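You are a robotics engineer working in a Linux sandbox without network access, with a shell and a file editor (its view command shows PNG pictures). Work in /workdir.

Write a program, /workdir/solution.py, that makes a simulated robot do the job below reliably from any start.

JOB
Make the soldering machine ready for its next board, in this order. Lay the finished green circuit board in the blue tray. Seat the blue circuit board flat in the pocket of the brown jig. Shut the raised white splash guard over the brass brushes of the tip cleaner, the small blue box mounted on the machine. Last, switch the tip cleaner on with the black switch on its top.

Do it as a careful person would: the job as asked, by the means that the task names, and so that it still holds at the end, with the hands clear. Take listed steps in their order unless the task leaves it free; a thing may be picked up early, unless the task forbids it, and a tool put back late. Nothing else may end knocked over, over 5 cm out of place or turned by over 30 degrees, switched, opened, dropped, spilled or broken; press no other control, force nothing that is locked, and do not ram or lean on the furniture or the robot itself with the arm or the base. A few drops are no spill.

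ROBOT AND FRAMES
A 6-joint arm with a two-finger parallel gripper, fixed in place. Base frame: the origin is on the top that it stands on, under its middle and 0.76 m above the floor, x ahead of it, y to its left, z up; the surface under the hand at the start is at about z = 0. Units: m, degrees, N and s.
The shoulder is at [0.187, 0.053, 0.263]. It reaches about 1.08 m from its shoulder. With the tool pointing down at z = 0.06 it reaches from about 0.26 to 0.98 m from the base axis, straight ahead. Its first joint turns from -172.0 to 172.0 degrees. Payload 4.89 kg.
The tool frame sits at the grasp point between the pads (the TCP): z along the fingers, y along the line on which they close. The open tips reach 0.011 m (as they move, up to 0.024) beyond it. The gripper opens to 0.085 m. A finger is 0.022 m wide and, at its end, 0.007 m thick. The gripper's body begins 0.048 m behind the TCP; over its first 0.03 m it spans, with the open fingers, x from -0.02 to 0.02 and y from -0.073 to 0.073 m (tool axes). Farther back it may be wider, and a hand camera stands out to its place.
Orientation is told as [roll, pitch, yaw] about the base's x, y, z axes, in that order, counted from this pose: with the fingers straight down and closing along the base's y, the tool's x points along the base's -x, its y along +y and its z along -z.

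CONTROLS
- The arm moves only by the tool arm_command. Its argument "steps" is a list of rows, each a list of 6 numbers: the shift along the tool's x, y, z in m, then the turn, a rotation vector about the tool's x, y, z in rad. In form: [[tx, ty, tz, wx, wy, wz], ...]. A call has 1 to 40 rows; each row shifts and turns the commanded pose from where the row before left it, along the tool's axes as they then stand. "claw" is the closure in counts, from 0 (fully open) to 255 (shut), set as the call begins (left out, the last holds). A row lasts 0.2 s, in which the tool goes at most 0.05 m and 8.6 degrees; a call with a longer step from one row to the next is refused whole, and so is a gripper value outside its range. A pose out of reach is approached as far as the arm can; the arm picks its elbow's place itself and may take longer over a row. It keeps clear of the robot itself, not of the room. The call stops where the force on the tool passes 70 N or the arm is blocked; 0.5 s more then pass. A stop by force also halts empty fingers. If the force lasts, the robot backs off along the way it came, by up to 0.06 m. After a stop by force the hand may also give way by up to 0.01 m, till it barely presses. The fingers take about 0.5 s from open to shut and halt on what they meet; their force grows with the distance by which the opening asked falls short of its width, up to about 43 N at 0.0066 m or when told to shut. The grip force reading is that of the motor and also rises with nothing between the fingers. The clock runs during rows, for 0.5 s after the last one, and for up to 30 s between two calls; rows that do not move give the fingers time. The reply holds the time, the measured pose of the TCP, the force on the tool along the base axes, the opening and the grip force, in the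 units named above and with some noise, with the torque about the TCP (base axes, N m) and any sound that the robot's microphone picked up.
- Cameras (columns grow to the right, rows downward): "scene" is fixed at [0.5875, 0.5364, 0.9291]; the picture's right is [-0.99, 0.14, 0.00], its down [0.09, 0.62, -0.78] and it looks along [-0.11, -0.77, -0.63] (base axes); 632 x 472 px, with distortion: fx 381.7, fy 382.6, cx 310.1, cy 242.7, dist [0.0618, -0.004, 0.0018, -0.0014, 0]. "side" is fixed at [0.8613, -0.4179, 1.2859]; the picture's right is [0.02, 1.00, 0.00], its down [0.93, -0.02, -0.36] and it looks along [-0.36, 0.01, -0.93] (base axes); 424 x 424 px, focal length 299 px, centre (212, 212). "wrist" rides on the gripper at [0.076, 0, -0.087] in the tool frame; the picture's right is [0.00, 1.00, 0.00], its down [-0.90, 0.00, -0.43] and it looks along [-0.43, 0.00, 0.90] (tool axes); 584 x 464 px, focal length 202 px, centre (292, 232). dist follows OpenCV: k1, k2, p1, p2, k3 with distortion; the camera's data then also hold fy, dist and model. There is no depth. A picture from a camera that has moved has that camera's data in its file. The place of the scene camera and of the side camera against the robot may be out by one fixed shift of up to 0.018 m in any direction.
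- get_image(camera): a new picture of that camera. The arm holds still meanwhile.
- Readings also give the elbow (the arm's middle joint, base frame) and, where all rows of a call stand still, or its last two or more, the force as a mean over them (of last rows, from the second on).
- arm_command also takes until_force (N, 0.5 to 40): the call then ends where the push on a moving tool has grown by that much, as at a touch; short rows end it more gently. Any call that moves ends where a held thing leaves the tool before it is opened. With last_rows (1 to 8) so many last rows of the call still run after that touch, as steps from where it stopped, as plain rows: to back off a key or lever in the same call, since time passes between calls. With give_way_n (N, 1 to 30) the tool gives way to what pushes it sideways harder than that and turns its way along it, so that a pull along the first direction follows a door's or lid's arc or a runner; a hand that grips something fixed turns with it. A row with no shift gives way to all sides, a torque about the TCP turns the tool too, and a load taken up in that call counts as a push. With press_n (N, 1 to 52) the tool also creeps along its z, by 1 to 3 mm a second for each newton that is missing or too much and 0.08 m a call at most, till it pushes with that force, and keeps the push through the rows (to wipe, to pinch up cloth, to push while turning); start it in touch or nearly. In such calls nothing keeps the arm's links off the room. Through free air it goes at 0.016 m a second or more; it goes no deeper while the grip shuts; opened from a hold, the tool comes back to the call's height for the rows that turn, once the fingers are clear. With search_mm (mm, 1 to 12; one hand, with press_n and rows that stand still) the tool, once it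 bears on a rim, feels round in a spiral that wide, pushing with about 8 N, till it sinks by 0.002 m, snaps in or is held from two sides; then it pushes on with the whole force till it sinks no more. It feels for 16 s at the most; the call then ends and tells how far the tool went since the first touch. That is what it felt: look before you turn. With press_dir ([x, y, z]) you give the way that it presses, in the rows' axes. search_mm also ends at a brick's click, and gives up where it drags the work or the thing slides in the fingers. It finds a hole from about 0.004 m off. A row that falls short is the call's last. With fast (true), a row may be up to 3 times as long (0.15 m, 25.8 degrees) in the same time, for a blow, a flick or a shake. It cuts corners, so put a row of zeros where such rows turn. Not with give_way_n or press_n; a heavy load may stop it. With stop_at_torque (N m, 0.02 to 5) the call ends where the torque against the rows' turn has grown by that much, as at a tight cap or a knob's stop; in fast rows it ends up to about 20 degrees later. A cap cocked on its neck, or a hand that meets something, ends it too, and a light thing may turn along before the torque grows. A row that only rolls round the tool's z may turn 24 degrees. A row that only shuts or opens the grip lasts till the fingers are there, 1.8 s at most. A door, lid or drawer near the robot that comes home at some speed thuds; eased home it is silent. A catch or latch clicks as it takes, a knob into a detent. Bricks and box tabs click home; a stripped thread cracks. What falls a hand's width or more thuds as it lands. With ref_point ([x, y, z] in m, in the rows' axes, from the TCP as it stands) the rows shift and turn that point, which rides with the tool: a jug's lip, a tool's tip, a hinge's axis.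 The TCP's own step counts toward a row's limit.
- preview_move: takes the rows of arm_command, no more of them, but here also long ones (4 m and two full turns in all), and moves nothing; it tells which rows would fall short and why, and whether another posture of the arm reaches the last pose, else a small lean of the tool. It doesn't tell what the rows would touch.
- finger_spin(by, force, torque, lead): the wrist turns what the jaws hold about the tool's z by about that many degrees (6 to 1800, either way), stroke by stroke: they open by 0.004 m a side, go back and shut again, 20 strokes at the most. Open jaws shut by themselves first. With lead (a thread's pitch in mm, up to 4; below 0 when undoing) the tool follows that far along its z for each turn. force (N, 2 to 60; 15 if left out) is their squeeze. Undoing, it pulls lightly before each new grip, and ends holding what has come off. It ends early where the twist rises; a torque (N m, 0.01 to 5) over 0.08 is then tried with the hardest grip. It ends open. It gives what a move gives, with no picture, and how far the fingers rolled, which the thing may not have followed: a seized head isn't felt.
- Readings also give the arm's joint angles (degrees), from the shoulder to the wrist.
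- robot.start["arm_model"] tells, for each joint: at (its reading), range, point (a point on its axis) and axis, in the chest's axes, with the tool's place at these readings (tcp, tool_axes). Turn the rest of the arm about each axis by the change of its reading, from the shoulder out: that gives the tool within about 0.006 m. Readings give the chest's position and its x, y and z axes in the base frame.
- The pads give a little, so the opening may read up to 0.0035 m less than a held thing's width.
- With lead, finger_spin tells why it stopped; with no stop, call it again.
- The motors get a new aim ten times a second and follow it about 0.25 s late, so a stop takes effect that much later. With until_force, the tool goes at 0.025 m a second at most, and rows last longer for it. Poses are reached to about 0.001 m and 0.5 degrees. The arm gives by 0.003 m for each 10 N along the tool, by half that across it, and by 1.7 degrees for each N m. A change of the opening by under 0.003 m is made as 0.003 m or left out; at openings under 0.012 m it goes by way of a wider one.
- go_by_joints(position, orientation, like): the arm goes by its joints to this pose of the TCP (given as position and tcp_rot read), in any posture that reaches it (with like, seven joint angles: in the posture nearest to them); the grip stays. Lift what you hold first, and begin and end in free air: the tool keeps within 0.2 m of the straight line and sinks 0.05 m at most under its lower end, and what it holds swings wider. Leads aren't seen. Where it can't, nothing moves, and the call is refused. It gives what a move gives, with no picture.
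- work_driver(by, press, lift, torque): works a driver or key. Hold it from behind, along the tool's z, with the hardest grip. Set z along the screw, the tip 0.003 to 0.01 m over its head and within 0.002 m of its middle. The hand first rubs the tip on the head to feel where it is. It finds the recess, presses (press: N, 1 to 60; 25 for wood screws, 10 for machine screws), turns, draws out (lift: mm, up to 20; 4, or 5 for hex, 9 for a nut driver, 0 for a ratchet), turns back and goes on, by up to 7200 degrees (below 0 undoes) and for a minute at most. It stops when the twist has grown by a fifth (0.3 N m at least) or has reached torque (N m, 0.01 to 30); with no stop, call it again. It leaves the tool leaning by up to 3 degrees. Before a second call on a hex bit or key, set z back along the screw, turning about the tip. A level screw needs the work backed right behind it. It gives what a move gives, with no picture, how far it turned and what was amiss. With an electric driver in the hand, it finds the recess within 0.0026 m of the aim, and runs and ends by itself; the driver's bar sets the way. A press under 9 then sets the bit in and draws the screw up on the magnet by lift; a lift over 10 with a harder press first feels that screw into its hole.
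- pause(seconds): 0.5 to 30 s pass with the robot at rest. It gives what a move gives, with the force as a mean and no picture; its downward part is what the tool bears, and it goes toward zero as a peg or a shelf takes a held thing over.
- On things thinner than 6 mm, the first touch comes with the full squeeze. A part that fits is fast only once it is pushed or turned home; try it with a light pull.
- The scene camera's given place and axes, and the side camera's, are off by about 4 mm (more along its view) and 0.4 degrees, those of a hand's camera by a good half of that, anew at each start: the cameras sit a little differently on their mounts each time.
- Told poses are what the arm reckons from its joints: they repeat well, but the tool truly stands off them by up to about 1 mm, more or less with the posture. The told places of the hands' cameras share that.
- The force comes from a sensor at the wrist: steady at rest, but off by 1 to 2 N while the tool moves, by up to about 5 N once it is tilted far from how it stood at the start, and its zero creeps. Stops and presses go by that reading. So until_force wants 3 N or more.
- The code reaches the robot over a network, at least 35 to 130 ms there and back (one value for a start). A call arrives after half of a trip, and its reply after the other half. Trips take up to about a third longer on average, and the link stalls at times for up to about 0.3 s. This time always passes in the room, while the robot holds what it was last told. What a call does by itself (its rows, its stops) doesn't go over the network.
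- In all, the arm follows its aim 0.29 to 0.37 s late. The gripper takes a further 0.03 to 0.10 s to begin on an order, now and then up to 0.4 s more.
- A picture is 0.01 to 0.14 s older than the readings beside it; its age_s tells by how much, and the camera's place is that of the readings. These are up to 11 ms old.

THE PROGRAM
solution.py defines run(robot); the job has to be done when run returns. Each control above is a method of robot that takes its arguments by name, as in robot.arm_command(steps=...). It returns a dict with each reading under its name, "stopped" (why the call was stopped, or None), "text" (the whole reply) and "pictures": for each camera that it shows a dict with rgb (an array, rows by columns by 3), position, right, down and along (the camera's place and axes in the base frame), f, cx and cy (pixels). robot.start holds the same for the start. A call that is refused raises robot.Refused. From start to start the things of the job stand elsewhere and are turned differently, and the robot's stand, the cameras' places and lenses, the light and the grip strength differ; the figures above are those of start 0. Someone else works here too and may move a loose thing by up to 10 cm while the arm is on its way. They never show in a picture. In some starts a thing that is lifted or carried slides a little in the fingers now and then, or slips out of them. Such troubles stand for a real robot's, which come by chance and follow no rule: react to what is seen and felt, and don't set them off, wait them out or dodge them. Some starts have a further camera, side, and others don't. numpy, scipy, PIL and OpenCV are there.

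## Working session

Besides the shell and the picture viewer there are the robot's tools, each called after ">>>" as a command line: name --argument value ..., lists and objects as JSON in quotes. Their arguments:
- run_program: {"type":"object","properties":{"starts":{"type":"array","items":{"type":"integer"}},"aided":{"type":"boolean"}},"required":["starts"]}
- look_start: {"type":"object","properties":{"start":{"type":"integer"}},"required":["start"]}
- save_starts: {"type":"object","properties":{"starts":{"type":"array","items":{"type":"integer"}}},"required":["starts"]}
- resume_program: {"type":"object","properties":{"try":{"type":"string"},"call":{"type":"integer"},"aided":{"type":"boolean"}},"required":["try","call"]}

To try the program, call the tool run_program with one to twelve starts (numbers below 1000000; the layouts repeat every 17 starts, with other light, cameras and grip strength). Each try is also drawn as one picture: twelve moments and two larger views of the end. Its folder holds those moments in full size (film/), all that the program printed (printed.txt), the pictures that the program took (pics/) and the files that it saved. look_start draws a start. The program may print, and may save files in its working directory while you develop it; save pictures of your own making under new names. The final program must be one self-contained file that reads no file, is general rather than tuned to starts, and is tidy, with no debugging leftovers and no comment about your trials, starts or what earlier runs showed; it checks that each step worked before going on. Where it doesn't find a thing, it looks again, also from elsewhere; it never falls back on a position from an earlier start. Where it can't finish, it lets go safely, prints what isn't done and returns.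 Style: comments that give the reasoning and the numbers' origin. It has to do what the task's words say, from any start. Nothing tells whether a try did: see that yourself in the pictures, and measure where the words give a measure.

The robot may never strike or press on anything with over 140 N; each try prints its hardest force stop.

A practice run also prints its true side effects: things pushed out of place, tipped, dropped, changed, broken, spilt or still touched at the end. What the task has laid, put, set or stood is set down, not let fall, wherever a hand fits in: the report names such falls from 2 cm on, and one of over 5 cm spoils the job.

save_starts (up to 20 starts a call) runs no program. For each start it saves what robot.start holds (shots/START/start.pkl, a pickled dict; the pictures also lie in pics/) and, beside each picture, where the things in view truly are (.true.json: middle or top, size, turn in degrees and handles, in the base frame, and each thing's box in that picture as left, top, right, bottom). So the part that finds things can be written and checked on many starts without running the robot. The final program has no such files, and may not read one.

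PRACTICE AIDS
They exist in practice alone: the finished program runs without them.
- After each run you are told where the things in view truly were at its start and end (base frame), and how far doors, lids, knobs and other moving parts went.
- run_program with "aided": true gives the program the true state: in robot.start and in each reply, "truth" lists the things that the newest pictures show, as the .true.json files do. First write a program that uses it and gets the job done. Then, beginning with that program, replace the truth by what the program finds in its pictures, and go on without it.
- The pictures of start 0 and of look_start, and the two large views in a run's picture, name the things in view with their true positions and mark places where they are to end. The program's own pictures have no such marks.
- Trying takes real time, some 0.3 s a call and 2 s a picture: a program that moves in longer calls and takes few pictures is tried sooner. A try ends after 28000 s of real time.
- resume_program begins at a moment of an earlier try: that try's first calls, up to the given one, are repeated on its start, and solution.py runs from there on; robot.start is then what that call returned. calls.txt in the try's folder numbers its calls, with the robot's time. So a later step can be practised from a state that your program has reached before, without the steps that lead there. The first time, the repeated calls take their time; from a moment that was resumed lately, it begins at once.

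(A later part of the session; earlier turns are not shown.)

>>> run_program --starts '[57,58,59,60,61,62,63,64,65,66,67,68]'

```text
start 57: the program ran to its end; ended at 178 s after 118 calls; force stops 0; side effects: none; picture: runs/025_start57/film.png
truly, at the start (base frame, m): circuit board middle [0.777, -0.039, 0.186], turned -117.0 degrees; blue board tray top [0.548, -0.301, 0.003], turned -45.0 degrees; circuit board middle [0.28, -0.317, 0.006], turned -168.0 degrees; jig pocket top [0.741, 0.125, 0.2], turned -45.0 degrees; splash guard middle [0.824, 0.349, 0.295], turned to 90.0 degrees (shut 0.0, open 105.0); tip cleaner switch middle [0.754, 0.394, 0.254], turned to -12.0 degrees (shut -12.0, open 12.0); soldering station middle [0.427, 0.303, 0.169], turned -45.0 degrees
truly, at the end (base frame, m): circuit board middle [0.549, -0.301, 0.009], turned -135.0 degrees; blue board tray top [0.548, -0.301, 0.003], turned -45.0 degrees; circuit board middle [0.741, 0.125, 0.206], turned -46.0 degrees; jig pocket top [0.741, 0.125, 0.2], turned -45.0 degrees; splash guard middle [0.798, 0.323, 0.253], turned to -0.0 degrees (shut 0.0, open 105.0); tip cleaner switch middle [0.755, 0.394, 0.254], turned to 12.0 degrees (shut -12.0, open 12.0); left brass roller brush middle [0.768, 0.34, 0.233], turned to 13671.9 degrees (shut 0.0, open 360.0); right brass roller brush middle [0.785, 0.323, 0.233], turned to 13671.9 degrees (shut 0.0, open 360.0); dross tray middle [0.782, 0.327, 0.202], turned -45.0 degrees; soldering iron middle [0.598, 0.214, 0.145], turned -45.0 degrees; board jig middle [0.741, 0.125, 0.196], turned -45.0 degrees; cleaner signal lead middle [0.719, 0.487, 0.097]; cleaner motor lead middle [0.724, 0.507, 0.102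]; station cord middle [0.553, 0.368, 0.086]; sliding table middle [0.745, 0.038, 0.169], slid to 0.0 (shut 0.0, open 0.38); soldering station middle [0.427, 0.303, 0.169], turned -45.0 degrees
truly, parts that move: splash guard turns from 0 (shut) to 105 (open) degrees: 90 at the start, -0 to 90 on the way, -0 at the end; tip cleaner switch turns from -12 (shut) to 12 (open) degrees: -12 at the start, -12 to 12 on the way, 12 at the end; sliding table slides from 0 (shut) to 380 (open) mm: 0 at the start, 0 to 0 on the way, 0 at the end; right brass roller brush turns from 0 (shut) to 360 (open) degrees: 0 at the start, 0 to 13671.9 on the way, 13671.9 at the end; left brass roller brush turns from 0 (shut) to 360 (open) degrees: 0 at the start, 0 to 13671.9 on the way, 13671.9 at the end; green cycle button slides from 0 (shut) to 3 (open) mm: -0 at the start, -0 to -0 on the way, -0 at the end; blue in button slides from 0 (shut) to 3 (open) mm: -0 at the start, -0 to -0 on the way, -0 at the end; yellow reset button slides from 0 (shut) to 3 (open) mm: -0 at the start, -0 to -0 on the way, -0 at the end
Done: measure the machine.
Done: lay the green board in the blue tray.
Done: seat the blue board in the jig.
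Done: shut the splash guard.
Done: switch the tip cleaner on.
Done: take the hand away.

start 58: the program ran to its end; ended at 180 s after 125 calls; force stops 0; side effects: none; picture: runs/025_start58/film.png
truly, at the start (base frame, m): circuit board middle [0.415, -0.462, 0.186], turned 36.0 degrees; blue board tray top [0.3, -0.144, 0.003], turned 180.0 degrees; circuit board middle [0.784, 0.006, 0.006], turned -46.0 degrees; jig pocket top [0.464, -0.612, 0.2], turned 180.0 degrees; splash guard middle [0.564, -0.83, 0.295], turned to 90.0 degrees (shut 0.0, open 105.0); tip cleaner switch middle [0.645, -0.812, 0.254], turned to -12.0 degrees (shut -12.0, open 12.0)
truly, at the end (base frame, m): circuit board middle [0.3, -0.144, 0.009], turned 90.0 degrees; circuit board middle [0.464, -0.613, 0.206], turned 179.0 degrees; jig pocket top [0.464, -0.612, 0.2], turned 180.0 degrees; splash guard middle [0.564, -0.793, 0.253], turned to -0.0 degrees (shut 0.0, open 105.0); tip cleaner switch middle [0.644, -0.812, 0.254], turned to 12.0 degrees (shut -12.0, open 12.0); left brass roller brush middle [0.597, -0.784, 0.233], turned to 12530.4 degrees (shut 0.0, open 360.0); right brass roller brush middle [0.573, -0.784, 0.233], turned to 12530.4 degrees (shut 0.0, open 360.0); dross tray middle [0.578, -0.784, 0.202], turned 180.0 degrees; soldering iron middle [0.629, -0.574, 0.145], turned 180.0 degrees; board jig middle [0.464, -0.612, 0.196], turned 180.0 degrees; cleaner signal lead middle [0.735, -0.853, 0.097]; cleaner motor lead middle [0.746, -0.871, 0.102]; station cord middle [0.769, -0.652, 0.086]; soldering station middle [0.812, -0.517, 0.169], turned 180.0 degrees; sliding table middle [0.4, -0.554, 0.169], slid to 0.0 (shut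 0.0, open 0.38); controller cord middle [0.744, -0.668, 0.026]
truly, parts that move: splash guard turns from 0 (shut) to 105 (open) degrees: 90 at the start, -0 to 90 on the way, -0 at the end; tip cleaner switch turns from -12 (shut) to 12 (open) degrees: -12 at the start, -12 to 12 on the way, 12 at the end; sliding table slides from 0 (shut) to 380 (open) mm: 0 at the start, 0 to 0 on the way, 0 at the end; right brass roller brush turns from 0 (shut) to 360 (open) degrees: 0 at the start, 0 to 12530.4 on the way, 12530.4 at the end; left brass roller brush turns from 0 (shut) to 360 (open) degrees: 0 at the start, 0 to 12530.4 on the way, 12530.4 at the end; green cycle button slides from 0 (shut) to 3 (open) mm: -0 at the start, -0 to -0 on the way, -0 at the end; blue in button slides from 0 (shut) to 3 (open) mm: -0 at the start, -0 to -0 on the way, -0 at the end; yellow reset button slides from 0 (shut) to 3 (open) mm: -0 at the start, -0 to -0 on the way, -0 at the end
Done: measure the machine.
Done: lay the green board in the blue tray.
Done: seat the blue board in the jig.
Done: shut the splash guard.
Done: switch the tip cleaner on.
Done: take the hand away.

start 59: the program ran to its end; ended at 180 s after 113 calls; force stops 0; side effects: none; picture: runs/025_start59/film.png
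truly, at the start (base frame, m): circuit board middle [0.408, -0.466, 0.186], turned -88.0 degrees; blue board tray top [0.236, -0.235, 0.003], turned -180.0 degrees; circuit board middle [0.781, -0.109, 0.006], turned -117.0 degrees; jig pocket top [0.465, -0.612, 0.2], turned -180.0 degrees; splash guard middle [0.564, -0.829, 0.295], turned to 90.0 degrees (shut 0.0, open 105.0); tip cleaner switch middle [0.645, -0.812, 0.254], turned to -12.0 degrees (shut -12.0, open 12.0)
truly, at the end (base frame, m): circuit board middle [0.239, -0.235, 0.009], turned 90.0 degrees; blue board tray top [0.236, -0.235, 0.003], turned 180.0 degrees; circuit board middle [0.464, -0.612, 0.206], turned 180.0 degrees; jig pocket top [0.465, -0.612, 0.2], turned 180.0 degrees; splash guard middle [0.564, -0.793, 0.253], turned to -0.0 degrees (shut 0.0, open 105.0); tip cleaner switch middle [0.645, -0.812, 0.254], turned to 12.0 degrees (shut -12.0, open 12.0); left brass roller brush middle [0.598, -0.784, 0.233], turned to 13873.3 degrees (shut 0.0, open 360.0); right brass roller brush middle [0.574, -0.784, 0.233], turned to 13873.3 degrees (shut 0.0, open 360.0); dross tray middle [0.579, -0.784, 0.202], turned -180.0 degrees; soldering iron middle [0.629, -0.574, 0.145], turned 180.0 degrees; board jig middle [0.465, -0.612, 0.196], turned 180.0 degrees; cleaner signal lead middle [0.736, -0.853, 0.097]; cleaner motor lead middle [0.747, -0.87, 0.102]; soldering station middle [0.812, -0.517, 0.169], turned 180.0 degrees; sliding table middle [0.4, -0.553, 0.169], slid to 0.0 (shut 0.0, open 0.38); controller cord middle [0.745, -0.668, 0.026]
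truly, parts that move: splash guard turns from 0 (shut) to 105 (open) degrees: 90 at the start, -0 to 90 on the way, -0 at the end; tip cleaner switch turns from -12 (shut) to 12 (open) degrees: -12 at the start, -12 to 12 on the way, 12 at the end; sliding table slides from 0 (shut) to 380 (open) mm: 0 at the start, 0 to 0 on the way, 0 at the end; right brass roller brush turns from 0 (shut) to 360 (open) degrees: 0 at the start, 0 to 13873.3 on the way, 13873.3 at the end; left brass roller brush turns from 0 (shut) to 360 (open) degrees: 0 at the start, 0 to 13873.3 on the way, 13873.3 at the end; soldering station switch turns from -12 (shut) to 12 (open) degrees: -12 at the start, -12 to -12 on the way, -12 at the end; green cycle button slides from 0 (shut) to 3 (open) mm: -0 at the start, -0 to -0 on the way, -0 at the end; red emergency stop slides from 0 (shut) to 6 (open) mm: 0 at the start, 0 to 0 on the way, 0 at the end
Done: measure the machine.
Done: lay the green board in the blue tray.
Done: seat the blue board in the jig.
Done: shut the splash guard.
Done: switch the tip cleaner on.
Done: take the hand away.

start 60: the program ran to its end; ended at 164 s after 113 calls; force stops 0; side effects: none; picture: runs/025_start60/film.png
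truly, at the start (base frame, m): circuit board middle [0.534, -0.199, 0.186], turned 120.0 degrees; blue board tray top [0.344, 0.011, 0.003], turned -135.0 degrees; circuit board middle [0.306, 0.391, 0.006], turned 33.0 degrees; jig pocket top [0.691, -0.175, 0.2], turned -135.0 degrees; splash guard middle [0.914, -0.258, 0.295], turned to 90.0 degrees (shut 0.0, open 105.0); tip cleaner switch middle [0.96, -0.188, 0.254], turned to -12.0 degrees (shut -12.0, open 12.0); sliding table middle [0.604, -0.179, 0.169], slid to 0.0 (shut 0.0, open 0.38)
truly, at the end (base frame, m): circuit board middle [0.345, 0.01, 0.009], turned 136.0 degrees; blue board tray top [0.344, 0.011, 0.003], turned -135.0 degrees; circuit board middle [0.691, -0.175, 0.206], turned -135.0 degrees; jig pocket top [0.691, -0.175, 0.2], turned -135.0 degrees; splash guard middle [0.889, -0.232, 0.253], turned to -0.0 degrees (shut 0.0, open 105.0); tip cleaner switch middle [0.959, -0.189, 0.254], turned to 12.0 degrees (shut -12.0, open 12.0); left brass roller brush middle [0.906, -0.202, 0.233], turned to 11053.3 degrees (shut 0.0, open 360.0); right brass roller brush middle [0.889, -0.219, 0.233], turned to 11053.3 degrees (shut 0.0, open 360.0); dross tray middle [0.893, -0.216, 0.202], turned -135.0 degrees; soldering iron middle [0.78, -0.032, 0.145], turned -135.0 degrees; board jig middle [0.691, -0.175, 0.196], turned -135.0 degrees; cleaner signal lead middle [1.053, -0.154, 0.097]; cleaner motor lead middle [1.073, -0.158, 0.102]; station cord middle [0.934, 0.012, 0.086]; soldering station middle [0.869, 0.139, 0.169], turned -135.0 degrees; sliding table middle [0.604, -0.179, 0.169], slid to 0.0 (shut 0.0, open 0.38)
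truly, parts that move: splash guard turns from 0 (shut) to 105 (open) degrees: 90 at the start, -0 to 90 on the way, -0 at the end; tip cleaner switch turns from -12 (shut) to 12 (open) degrees: -12 at the start, -12 to 12 on the way, 12 at the end; sliding table slides from 0 (shut) to 380 (open) mm: 0 at the start, 0 to 0 on the way, 0 at the end; right brass roller brush turns from 0 (shut) to 360 (open) degrees: 0 at the start, 0 to 11053.3 on the way, 11053.3 at the end; left brass roller brush turns from 0 (shut) to 360 (open) degrees: 0 at the start, 0 to 11053.3 on the way, 11053.3 at the end; green cycle button slides from 0 (shut) to 3 (open) mm: -0 at the start, -0 to -0 on the way, -0 at the end; blue in button slides from 0 (shut) to 3 (open) mm: -0 at the start, -0 to -0 on the way, -0 at the end; yellow reset button slides from 0 (shut) to 3 (open) mm: -0 at the start, -0 to -0 on the way, -0 at the end
Done: measure the machine.
Done: lay the green board in the blue tray.
Done: seat the blue board in the jig.
Done: shut the splash guard.
Done: switch the tip cleaner on.
Done: take the hand away.

start 61: the program ran to its end; ended at 180 s after 120 calls; force stops 0; side effects: none; picture: runs/025_start61/film.png
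truly, at the start (base frame, m): circuit board middle [0.616, -0.054, 0.186], turned -54.0 degrees; blue board tray top [0.325, 0.1, 0.003], turned -135.0 degrees; circuit board middle [0.439, 0.506, 0.006], turned -67.0 degrees; jig pocket top [0.761, -0.104, 0.2], turned -135.0 degrees; splash guard middle [0.985, -0.188, 0.295], turned to 90.0 degrees (shut 0.0, open 105.0); tip cleaner switch middle [1.031, -0.118, 0.254], turned to -12.0 degrees (shut -12.0, open 12.0)
truly, at the end (base frame, m): circuit board middle [0.323, 0.099, 0.009], turned -45.0 degrees; blue board tray top [0.325, 0.1, 0.003], turned -135.0 degrees; circuit board middle [0.761, -0.104, 0.206], turned -134.0 degrees; jig pocket top [0.761, -0.104, 0.2], turned -135.0 degrees; splash guard middle [0.959, -0.162, 0.253], turned to -0.0 degrees (shut 0.0, open 105.0); tip cleaner switch middle [1.03, -0.118, 0.254], turned to 12.0 degrees (shut -12.0, open 12.0); left brass roller brush middle [0.977, -0.132, 0.233], turned to 12933.3 degrees (shut 0.0, open 360.0); right brass roller brush middle [0.96, -0.149, 0.233], turned to 12933.3 degrees (shut 0.0, open 360.0); dross tray middle [0.963, -0.145, 0.202], turned -135.0 degrees; soldering iron middle [0.851, 0.039, 0.145], turned -135.0 degrees; board jig middle [0.761, -0.104, 0.196], turned -135.0 degrees; cleaner signal lead middle [1.123, -0.083, 0.097]; cleaner motor lead middle [1.143, -0.087, 0.102]; station cord middle [1.004, 0.083, 0.086]; soldering station middle [0.94, 0.209, 0.169], turned -135.0 degrees; sliding table middle [0.675, -0.108, 0.169], slid to 0.0 (shut 0.0, open 0.38)
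truly, parts that move: splash guard turns from 0 (shut) to 105 (open) degrees: 90 at the start, -0 to 90 on the way, -0 at the end; tip cleaner switch turns from -12 (shut) to 12 (open) degrees: -12 at the start, -12 to 12 on the way, 12 at the end; right brass roller brush turns from 0 (shut) to 360 (open) degrees: 0 at the start, 0 to 12933.3 on the way, 12933.3 at the end; sliding table slides from 0 (shut) to 380 (open) mm: 0 at the start, 0 to 0 on the way, 0 at the end; left brass roller brush turns from 0 (shut) to 360 (open) degrees: 0 at the start, 0 to 12933.3 on the way, 12933.3 at the end; red emergency stop slides from 0 (shut) to 6 (open) mm: 0 at the start, 0 to 0 on the way, 0 at the end; blue in button slides from 0 (shut) to 3 (open) mm: -0 at the start, -0 to -0 on the way, -0 at the end; white out button slides from 0 (shut) to 3 (open) mm: -0 at the start, -0 to -0 on the way, -0 at the end
Done: measure the machine.
Done: lay the green board in the blue tray.
Done: seat the blue board in the jig.
Done: shut the splash guard.
Done: switch the tip cleaner on.
Done: take the hand away.

start 62: the program ran to its end; ended at 185 s after 125 calls; force stops 0; side effects: none; picture: runs/025_start62/film.png
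truly, at the start (base frame, m): circuit board middle [0.388, -0.454, 0.186], turned 139.0 degrees; blue board tray top [0.22, -0.235, 0.003], turned -180.0 degrees; circuit board middle [0.488, -0.102, 0.006], turned 7.0 degrees; jig pocket top [0.415, -0.612, 0.2], turned -180.0 degrees; splash guard middle [0.514, -0.829, 0.295], turned to 90.0 degrees (shut 0.0, open 105.0); tip cleaner switch middle [0.595, -0.812, 0.254], turned to -12.0 degrees (shut -12.0, open 12.0)
truly, at the end (base frame, m): circuit board middle [0.22, -0.235, 0.009], turned 90.0 degrees; blue board tray top [0.22, -0.235, 0.003], turned -180.0 degrees; circuit board middle [0.415, -0.612, 0.206], turned -1.0 degrees; jig pocket top [0.415, -0.612, 0.2], turned 180.0 degrees; splash guard middle [0.514, -0.793, 0.253], turned to -0.0 degrees (shut 0.0, open 105.0); tip cleaner switch middle [0.595, -0.812, 0.254], turned to 12.0 degrees (shut -12.0, open 12.0); left brass roller brush middle [0.548, -0.784, 0.233], turned to 13694.2 degrees (shut 0.0, open 360.0); right brass roller brush middle [0.524, -0.784, 0.233], turned to 13694.2 degrees (shut 0.0, open 360.0); dross tray middle [0.529, -0.784, 0.202], turned -180.0 degrees; soldering iron middle [0.579, -0.574, 0.145], turned 180.0 degrees; board jig middle [0.415, -0.612, 0.196], turned 180.0 degrees; cleaner signal lead middle [0.686, -0.853, 0.097]; cleaner motor lead middle [0.697, -0.87, 0.102]; station cord middle [0.719, -0.652, 0.086]; soldering station middle [0.762, -0.517, 0.169], turned 180.0 degrees; sliding table middle [0.35, -0.553, 0.169], slid to 0.0 (shut 0.0, open 0.38)
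truly, parts that move: splash guard turns from 0 (shut) to 105 (open) degrees: 90 at the start, -0 to 90 on the way, -0 at the end; tip cleaner switch turns from -12 (shut) to 12 (open) degrees: -12 at the start, -12 to 12 on the way, 12 at the end; right brass roller brush turns from 0 (shut) to 360 (open) degrees: 0 at the start, 0 to 13694.2 on the way, 13694.2 at the end; left brass roller brush turns from 0 (shut) to 360 (open) degrees: 0 at the start, 0 to 13694.2 on the way, 13694.2 at the end; sliding table slides from 0 (shut) to 380 (open) mm: 0 at the start, 0 to 0 on the way, 0 at the end; soldering station switch turns from -12 (shut) to 12 (open) degrees: -12 at the start, -12 to -12 on the way, -12 at the end; blue in button slides from 0 (shut) to 3 (open) mm: -0 at the start, -0 to -0 on the way, -0 at the end; green cycle button slides from 0 (shut) to 3 (open) mm: -0 at the start, -0 to -0 on the way, -0 at the end
Done: measure the machine.
Done: lay the green board in the blue tray.
Done: seat the blue board in the jig.
Done: shut the splash guard.
Done: switch the tip cleaner on.
Done: take the hand away.

start 63: the program ran to its end; ended at 188 s after 118 calls; force stops 0; side effects: none; picture: runs/025_start63/film.png
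truly, at the start (base frame, m): circuit board middle [0.662, -0.1, 0.186], turned 166.0 degrees; blue board tray top [0.567, -0.305, 0.003], turned -45.0 degrees; circuit board middle [0.226, -0.358, 0.006], turned -148.0 degrees; jig pocket top [0.67, 0.125, 0.2], turned -45.0 degrees; splash guard middle [0.753, 0.349, 0.295], turned to 90.0 degrees (shut 0.0, open 105.0); tip cleaner switch middle [0.683, 0.394, 0.254], turned to -12.0 degrees (shut -12.0, open 12.0); soldering station middle [0.356, 0.303, 0.169], turned -45.0 degrees; left brass roller brush middle [0.698, 0.34, 0.233], turned to 0.0 degrees (shut 0.0, open 360.0); soldering iron middle [0.527, 0.214, 0.145], turned -45.0 degrees; right brass roller brush middle [0.715, 0.323, 0.233], turned to 0.0 degrees (shut 0.0, open 360.0)
truly, at the end (base frame, m): circuit board middle [0.567, -0.306, 0.009], turned -135.0 degrees; blue board tray top [0.567, -0.305, 0.003], turned -45.0 degrees; circuit board middle [0.67, 0.125, 0.206], turned -46.0 degrees; jig pocket top [0.67, 0.125, 0.2], turned -45.0 degrees; splash guard middle [0.727, 0.323, 0.253], turned to -0.0 degrees (shut 0.0, open 105.0); tip cleaner switch middle [0.684, 0.394, 0.254], turned to 11.9 degrees (shut -12.0, open 12.0); left brass roller brush middle [0.698, 0.34, 0.233], turned to 13425.7 degrees (shut 0.0, open 360.0); right brass roller brush middle [0.715, 0.323, 0.233], turned to 13425.7 degrees (shut 0.0, open 360.0); dross tray middle [0.711, 0.327, 0.202], turned -45.0 degrees; soldering iron middle [0.527, 0.214, 0.145], turned -45.0 degrees; board jig middle [0.67, 0.125, 0.196], turned -45.0 degrees; cleaner signal lead middle [0.649, 0.487, 0.097]; cleaner motor lead middle [0.653, 0.507, 0.102]; station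 cord middle [0.483, 0.368, 0.086]; soldering station middle [0.356, 0.303, 0.169], turned -45.0 degrees; sliding table middle [0.674, 0.038, 0.169], slid to 0.0 (shut 0.0, open 0.38)
truly, parts that move: splash guard turns from 0 (shut) to 105 (open) degrees: 90 at the start, -0 to 90 on the way, -0 at the end; tip cleaner switch turns from -12 (shut) to 12 (open) degrees: -12 at the start, -12 to 11.9 on the way, 11.9 at the end; left brass roller brush turns from 0 (shut) to 360 (open) degrees: 0 at the start, 0 to 13425.7 on the way, 13425.7 at the end; right brass roller brush turns from 0 (shut) to 360 (open) degrees: 0 at the start, 0 to 13425.7 on the way, 13425.7 at the end; sliding table slides from 0 (shut) to 380 (open) mm: 0 at the start, 0 to 0 on the way, 0 at the end; blue in button slides from 0 (shut) to 3 (open) mm: -0 at the start, -0 to -0 on the way, -0 at the end; green cycle button slides from 0 (shut) to 3 (open) mm: -0 at the start, -0 to -0 on the way, -0 at the end; white out button slides from 0 (shut) to 3 (open) mm: -0 at the start, -0 to -0 on the way, -0 at the end
Done: measure the machine.
Done: lay the green board in the blue tray.
Done: seat the blue board in the jig.
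Done: shut the splash guard.
Done: switch the tip cleaner on.
Done: take the hand away.

start 64: the program ran to its end; ended at 172 s after 113 calls; force stops 0; side effects: none; picture: runs/025_start64/film.png
truly, at the start (base frame, m): circuit board middle [0.694, -0.194, 0.186], turned -44.0 degrees; blue board tray top [0.346, 0.078, 0.003], turned -135.0 degrees; circuit board middle [0.606, 0.534, 0.006], turned 177.0 degrees; jig pocket top [0.761, -0.104, 0.2], turned -135.0 degrees; splash guard middle [0.985, -0.188, 0.295], turned to 90.0 degrees (shut 0.0, open 105.0)
truly, at the end (base frame, m): circuit board middle [0.346, 0.077, 0.009], turned -46.0 degrees; blue board tray top [0.346, 0.078, 0.003], turned -135.0 degrees; circuit board middle [0.762, -0.104, 0.206], turned 45.0 degrees; jig pocket top [0.761, -0.104, 0.2], turned -135.0 degrees; splash guard middle [0.959, -0.162, 0.253], turned to -0.0 degrees (shut 0.0, open 105.0); tip cleaner switch middle [1.03, -0.118, 0.254], turned to 11.9 degrees (shut -12.0, open 12.0); left brass roller brush middle [0.977, -0.132, 0.233], turned to 12552.8 degrees (shut 0.0, open 360.0); right brass roller brush middle [0.96, -0.149, 0.233], turned to 12552.8 degrees (shut 0.0, open 360.0); dross tray middle [0.963, -0.145, 0.202], turned -135.0 degrees; soldering iron middle [0.851, 0.039, 0.145], turned -135.0 degrees; board jig middle [0.761, -0.104, 0.196], turned -135.0 degrees; cleaner signal lead middle [1.123, -0.083, 0.097]; cleaner motor lead middle [1.143, -0.087, 0.102]; station cord middle [1.004, 0.083, 0.086]; soldering station middle [0.94, 0.209, 0.169], turned -135.0 degrees; sliding table middle [0.675, -0.108, 0.169], slid to 0.0 (shut 0.0, open 0.38)
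truly, parts that move: splash guard turns from 0 (shut) to 105 (open) degrees: 90 at the start, -0 to 90 on the way, -0 at the end; sliding table slides from 0 (shut) to 380 (open) mm: 0 at the start, 0 to 0 on the way, 0 at the end; right brass roller brush turns from 0 (shut) to 360 (open) degrees: 0 at the start, 0 to 12552.8 on the way, 12552.8 at the end; left brass roller brush turns from 0 (shut) to 360 (open) degrees: 0 at the start, 0 to 12552.8 on the way, 12552.8 at the end; tip cleaner switch turns from -12 (shut) to 12 (open) degrees: -12 at the start, -12 to 11.9 on the way, 11.9 at the end; soldering station switch turns from -12 (shut) to 12 (open) degrees: -12 at the start, -12 to -12 on the way, -12 at the end; red emergency stop slides from 0 (shut) to 6 (open) mm: 0 at the start, 0 to 0 on the way, 0 at the end; blue in button slides from 0 (shut) to 3 (open) mm: -0 at the start, -0 to -0 on the way, -0 at the end
Done: measure the machine.
Done: lay the green board in the blue tray.
Done: seat the blue board in the jig.
Done: shut the splash guard.
Done: switch the tip cleaner on.
Done: take the hand away.

start 65: the program ran to its end; ended at 168 s after 113 calls; force stops 0; side effects: none; picture: runs/025_start65/film.png
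truly, at the start (base frame, m): circuit board middle [0.61, -0.141, 0.186], turned -171.0 degrees; blue board tray top [0.401, 0.069, 0.003], turned -135.0 degrees; circuit board middle [0.61, 0.602, 0.006], turned 177.0 degrees; jig pocket top [0.761, -0.104, 0.2], turned -135.0 degrees; splash guard middle [0.985, -0.187, 0.295], turned to 90.0 degrees (shut 0.0, open 105.0); tip cleaner switch middle [1.031, -0.118, 0.254], turned to -12.0 degrees (shut -12.0, open 12.0)
truly, at the end (base frame, m): circuit board middle [0.402, 0.068, 0.009], turned 135.0 degrees; blue board tray top [0.401, 0.069, 0.003], turned -135.0 degrees; circuit board middle [0.762, -0.104, 0.206], turned 45.0 degrees; jig pocket top [0.761, -0.104, 0.2], turned -135.0 degrees; splash guard middle [0.959, -0.162, 0.253], turned to -0.0 degrees (shut 0.0, open 105.0); tip cleaner switch middle [1.03, -0.118, 0.254], turned to 12.0 degrees (shut -12.0, open 12.0); left brass roller brush middle [0.977, -0.132, 0.233], turned to 13336.1 degrees (shut 0.0, open 360.0); right brass roller brush middle [0.96, -0.149, 0.233], turned to 13336.1 degrees (shut 0.0, open 360.0); dross tray middle [0.963, -0.145, 0.202], turned -135.0 degrees; soldering iron middle [0.851, 0.039, 0.145], turned -135.0 degrees; board jig middle [0.761, -0.104, 0.196], turned -135.0 degrees; cleaner signal lead middle [1.123, -0.083, 0.097]; cleaner motor lead middle [1.143, -0.087, 0.102]; station cord middle [1.004, 0.083, 0.086]; soldering station middle [0.94, 0.209, 0.169], turned -135.0 degrees; sliding table middle [0.675, -0.108, 0.169], slid to 0.0 (shut 0.0, open 0.38)
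truly, parts that move: splash guard turns from 0 (shut) to 105 (open) degrees: 90 at the start, -0 to 90 on the way, -0 at the end; tip cleaner switch turns from -12 (shut) to 12 (open) degrees: -12 at the start, -12 to 12 on the way, 12 at the end; sliding table slides from 0 (shut) to 380 (open) mm: 0 at the start, 0 to 0 on the way, 0 at the end; right brass roller brush turns from 0 (shut) to 360 (open) degrees: 0 at the start, 0 to 13336.1 on the way, 13336.1 at the end; left brass roller brush turns from 0 (shut) to 360 (open) degrees: 0 at the start, 0 to 13336.1 on the way, 13336.1 at the end; red emergency stop slides from 0 (shut) to 6 (open) mm: 0 at the start, 0 to 0 on the way, 0 at the end; green cycle button slides from 0 (shut) to 3 (open) mm: -0 at the start, -0 to -0 on the way, -0 at the end; blue in button slides from 0 (shut) to 3 (open) mm: -0 at the start, -0 to -0 on the way, -0 at the end
Done: measure the machine.
Done: lay the green board in the blue tray.
Done: seat the blue board in the jig.
Done: shut the splash guard.
Done: switch the tip cleaner on.
Done: take the hand away.

start 66: the program ran to its end; ended at 189 s after 123 calls; force stops 0; side effects: none; picture: runs/025_start66/film.png
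truly, at the start (base frame, m): circuit board middle [0.688, -0.191, 0.186], turned 147.0 degrees; blue board tray top [0.293, 0.132, 0.003], turned -135.0 degrees; circuit board middle [0.367, 0.441, 0.006], turned -82.0 degrees; jig pocket top [0.761, -0.104, 0.2], turned -135.0 degrees; splash guard middle [0.985, -0.187, 0.295], turned to 90.0 degrees (shut 0.0, open 105.0); tip cleaner switch middle [1.031, -0.118, 0.254], turned to -12.0 degrees (shut -12.0, open 12.0)
truly, at the end (base frame, m): circuit board middle [0.293, 0.131, 0.009], turned 136.0 degrees; blue board tray top [0.293, 0.132, 0.003], turned -135.0 degrees; circuit board middle [0.761, -0.104, 0.206], turned -135.0 degrees; jig pocket top [0.761, -0.104, 0.2], turned -135.0 degrees; splash guard middle [0.959, -0.162, 0.253], turned to -0.0 degrees (shut 0.0, open 105.0); tip cleaner switch middle [1.03, -0.118, 0.254], turned to 12.0 degrees (shut -12.0, open 12.0); left brass roller brush middle [0.977, -0.132, 0.233], turned to 13739.0 degrees (shut 0.0, open 360.0); right brass roller brush middle [0.96, -0.149, 0.233], turned to 13739.0 degrees (shut 0.0, open 360.0); dross tray middle [0.963, -0.145, 0.202], turned -135.0 degrees; soldering iron middle [0.851, 0.039, 0.145], turned -135.0 degrees; board jig middle [0.761, -0.104, 0.196], turned -135.0 degrees; cleaner signal lead middle [1.123, -0.083, 0.097]; cleaner motor lead middle [1.143, -0.087, 0.102]; station cord middle [1.004, 0.083, 0.086]; soldering station middle [0.94, 0.209, 0.169], turned -135.0 degrees; sliding table middle [0.675, -0.108, 0.169], slid to 0.0 (shut 0.0, open 0.38)
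truly, parts that move: splash guard turns from 0 (shut) to 105 (open) degrees: 90 at the start, -0 to 90 on the way, -0 at the end; tip cleaner switch turns from -12 (shut) to 12 (open) degrees: -12 at the start, -12 to 12 on the way, 12 at the end; right brass roller brush turns from 0 (shut) to 360 (open) degrees: 0 at the start, 0 to 13739 on the way, 13739 at the end; sliding table slides from 0 (shut) to 380 (open) mm: 0 at the start, 0 to 0 on the way, 0 at the end; left brass roller brush turns from 0 (shut) to 360 (open) degrees: 0 at the start, 0 to 13739 on the way, 13739 at the end; green cycle button slides from 0 (shut) to 3 (open) mm: -0 at the start, -0 to -0 on the way, -0 at the end; blue in button slides from 0 (shut) to 3 (open) mm: -0 at the start, -0 to -0 on the way, -0 at the end; yellow reset button slides from 0 (shut) to 3 (open) mm: -0 at the start, -0 to -0 on the way, -0 at the end
Done: measure the machine.
Done: lay the green board in the blue tray.
Done: seat the blue board in the jig.
Done: shut the splash guard.
Done: switch the tip cleaner on.
Done: take the hand away.

start 67: the program ran to its end; ended at 231 s after 146 calls; force stops 0; side effects: none; picture: runs/025_start67/film.png
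truly, at the start (base frame, m): circuit board middle [0.382, -0.495, 0.186], turned -85.0 degrees; blue board tray top [0.3, -0.157, 0.003], turned -180.0 degrees; circuit board middle [0.837, -0.023, 0.006], turned -73.0 degrees; jig pocket top [0.465, -0.612, 0.2], turned -180.0 degrees; splash guard middle [0.564, -0.829, 0.295], turned to 90.0 degrees (shut 0.0, open 105.0); tip cleaner switch middle [0.645, -0.812, 0.254], turned to -12.0 degrees (shut -12.0, open 12.0)
truly, at the end (base frame, m): circuit board middle [0.3, -0.158, 0.009], turned 91.0 degrees; blue board tray top [0.3, -0.157, 0.003], turned 180.0 degrees; circuit board middle [0.465, -0.613, 0.206], turned -180.0 degrees; jig pocket top [0.465, -0.612, 0.2], turned 180.0 degrees; splash guard middle [0.564, -0.793, 0.253], turned to -0.0 degrees (shut 0.0, open 105.0); tip cleaner switch middle [0.645, -0.812, 0.254], turned to 12.0 degrees (shut -12.0, open 12.0); left brass roller brush middle [0.598, -0.784, 0.233], turned to 13179.5 degrees (shut 0.0, open 360.0); right brass roller brush middle [0.574, -0.784, 0.233], turned to 13179.5 degrees (shut 0.0, open 360.0); dross tray middle [0.579, -0.784, 0.202], turned -180.0 degrees; soldering iron middle [0.629, -0.574, 0.145], turned 180.0 degrees; board jig middle [0.465, -0.612, 0.196], turned 180.0 degrees; cleaner signal lead middle [0.736, -0.853, 0.097]; cleaner motor lead middle [0.747, -0.87, 0.102]; station cord middle [0.769, -0.652, 0.086]; soldering station middle [0.812, -0.517, 0.169], turned 180.0 degrees; sliding table middle [0.4, -0.553, 0.169], slid to 0.0 (shut 0.0, open 0.38)
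truly, parts that move: splash guard turns from 0 (shut) to 105 (open) degrees: 90 at the start, -0 to 90 on the way, -0 at the end; tip cleaner switch turns from -12 (shut) to 12 (open) degrees: -12 at the start, -12 to 12 on the way, 12 at the end; sliding table slides from 0 (shut) to 380 (open) mm: 0 at the start, 0 to 0 on the way, 0 at the end; right brass roller brush turns from 0 (shut) to 360 (open) degrees: 0 at the start, 0 to 13179.5 on the way, 13179.5 at the end; left brass roller brush turns from 0 (shut) to 360 (open) degrees: 0 at the start, 0 to 13179.5 on the way, 13179.5 at the end; red emergency stop slides from 0 (shut) to 6 (open) mm: 0 at the start, 0 to 0 on the way, 0 at the end; green cycle button slides from 0 (shut) to 3 (open) mm: -0 at the start, -0 to -0 on the way, -0 at the end; blue in button slides from 0 (shut) to 3 (open) mm: -0 at the start, -0 to -0 on the way, -0 at the end
Done: measure the machine.
Done: lay the green board in the blue tray.
Done: seat the blue board in the jig.
Done: shut the splash guard.
Done: switch the tip cleaner on.
Done: take the hand away.

start 68: the program ran to its end; ended at 179 s after 118 calls; force stops 0; side effects: none; picture: runs/025_start68/film.png
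truly, at the start (base frame, m): circuit board middle [0.475, -0.456, 0.186], turned -94.0 degrees; blue board tray top [0.3, -0.178, 0.003], turned -180.0 degrees; circuit board middle [0.719, 0.035, 0.006], turned 75.0 degrees; jig pocket top [0.465, -0.612, 0.2], turned -180.0 degrees; splash guard middle [0.564, -0.829, 0.295], turned to 90.0 degrees (shut 0.0, open 105.0); tip cleaner switch middle [0.645, -0.812, 0.254], turned to -12.0 degrees (shut -12.0, open 12.0)
truly, at the end (base frame, m): circuit board middle [0.3, -0.178, 0.009], turned -90.0 degrees; blue board tray top [0.3, -0.178, 0.003], turned -180.0 degrees; circuit board middle [0.465, -0.613, 0.206], turned 0.0 degrees; jig pocket top [0.464, -0.612, 0.2], turned 180.0 degrees; splash guard middle [0.564, -0.793, 0.253], turned to -0.0 degrees (shut 0.0, open 105.0); tip cleaner switch middle [0.645, -0.812, 0.254], turned to 11.9 degrees (shut -12.0, open 12.0); left brass roller brush middle [0.598, -0.784, 0.233], turned to 11299.5 degrees (shut 0.0, open 360.0); right brass roller brush middle [0.574, -0.784, 0.233], turned to 11299.5 degrees (shut 0.0, open 360.0); dross tray middle [0.579, -0.784, 0.202], turned -180.0 degrees; soldering iron middle [0.629, -0.574, 0.145], turned 180.0 degrees; board jig middle [0.464, -0.612, 0.196], turned 180.0 degrees; cleaner signal lead middle [0.736, -0.853, 0.097]; cleaner motor lead middle [0.747, -0.87, 0.102]; station cord middle [0.769, -0.652, 0.086]; soldering station middle [0.812, -0.517, 0.169], turned 180.0 degrees; sliding table middle [0.4, -0.553, 0.169], slid to 0.0 (shut 0.0, open 0.38)
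truly, parts that move: splash guard turns from 0 (shut) to 105 (open) degrees: 90 at the start, -0 to 90 on the way, -0 at the end; tip cleaner switch turns from -12 (shut) to 12 (open) degrees: -12 at the start, -12 to 11.9 on the way, 11.9 at the end; sliding table slides from 0 (shut) to 380 (open) mm: 0 at the start, 0 to 0 on the way, 0 at the end; right brass roller brush turns from 0 (shut) to 360 (open) degrees: 0 at the start, 0 to 11299.5 on the way, 11299.5 at the end; left brass roller brush turns from 0 (shut) to 360 (open) degrees: 0 at the start, 0 to 11299.5 on the way, 11299.5 at the end; soldering station switch turns from -12 (shut) to 12 (open) degrees: -12 at the start, -12 to -12 on the way, -12 at the end; red emergency stop slides from 0 (shut) to 6 (open) mm: 0 at the start, 0 to 0 on the way, 0 at the end; green cycle button slides from 0 (shut) to 3 (open) mm: -0 at the start, -0 to -0 on the way, -0 at the end
Done: measure the machine.
Done: lay the green board in the blue tray.
Done: seat the blue board in the jig.
Done: shut the splash guard.
Done: switch the tip cleaner on.
Done: take the hand away.
```

```bash
cd /workdir && cmp solution.py final_a.py && echo same && for d in runs/025_start*; do echo $d $(wc -l < $d/calls.txt) calls $(grep -c get_image $d/calls.txt) pics; done; ls runs/025_start67/pics | grep png | tr '\n' ' '
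```

```text
same
runs/025_start57 118 calls 35 pics
runs/025_start58 125 calls 37 pics
runs/025_start59 113 calls 34 pics
runs/025_start60 113 calls 34 pics
runs/025_start61 120 calls 36 pics
runs/025_start62 125 calls 37 pics
runs/025_start63 118 calls 35 pics
runs/025_start64 113 calls 34 pics
runs/025_start65 113 calls 34 pics
runs/025_start66 123 calls 36 pics
runs/025_start67 146 calls 41 pics
runs/025_start68 118 calls 35 pics
000_scene.png 000_side.png 000_wrist.png 001_scene.png 003_wrist.png 004_side.png 008_wrist.png 011_wrist.png 015_wrist.png 019_wrist.png 023_wrist.png 024_scene.png 026_wrist.png 027_side.png 031_wrist.png 032_scene.png 034_wrist.png 035_side.png 039_wrist.png 044_wrist.png 049_wrist.png 053_wrist.png 056_wrist.png 061_wrist.png 069_wrist.png 078_wrist.png 082_wrist.png 083_scene.png 085_wrist.png 086_side.png 090_wrist.png 095_wrist.png 099_wrist.png 113_wrist.png 117_wrist.png 122_wrist.png 129_wrist.png 134_wrist.png 139_wrist.png 146_wrist.png 151_wrist.png 162_wrist.png 165_wrist.png 172_wrist.png 
```

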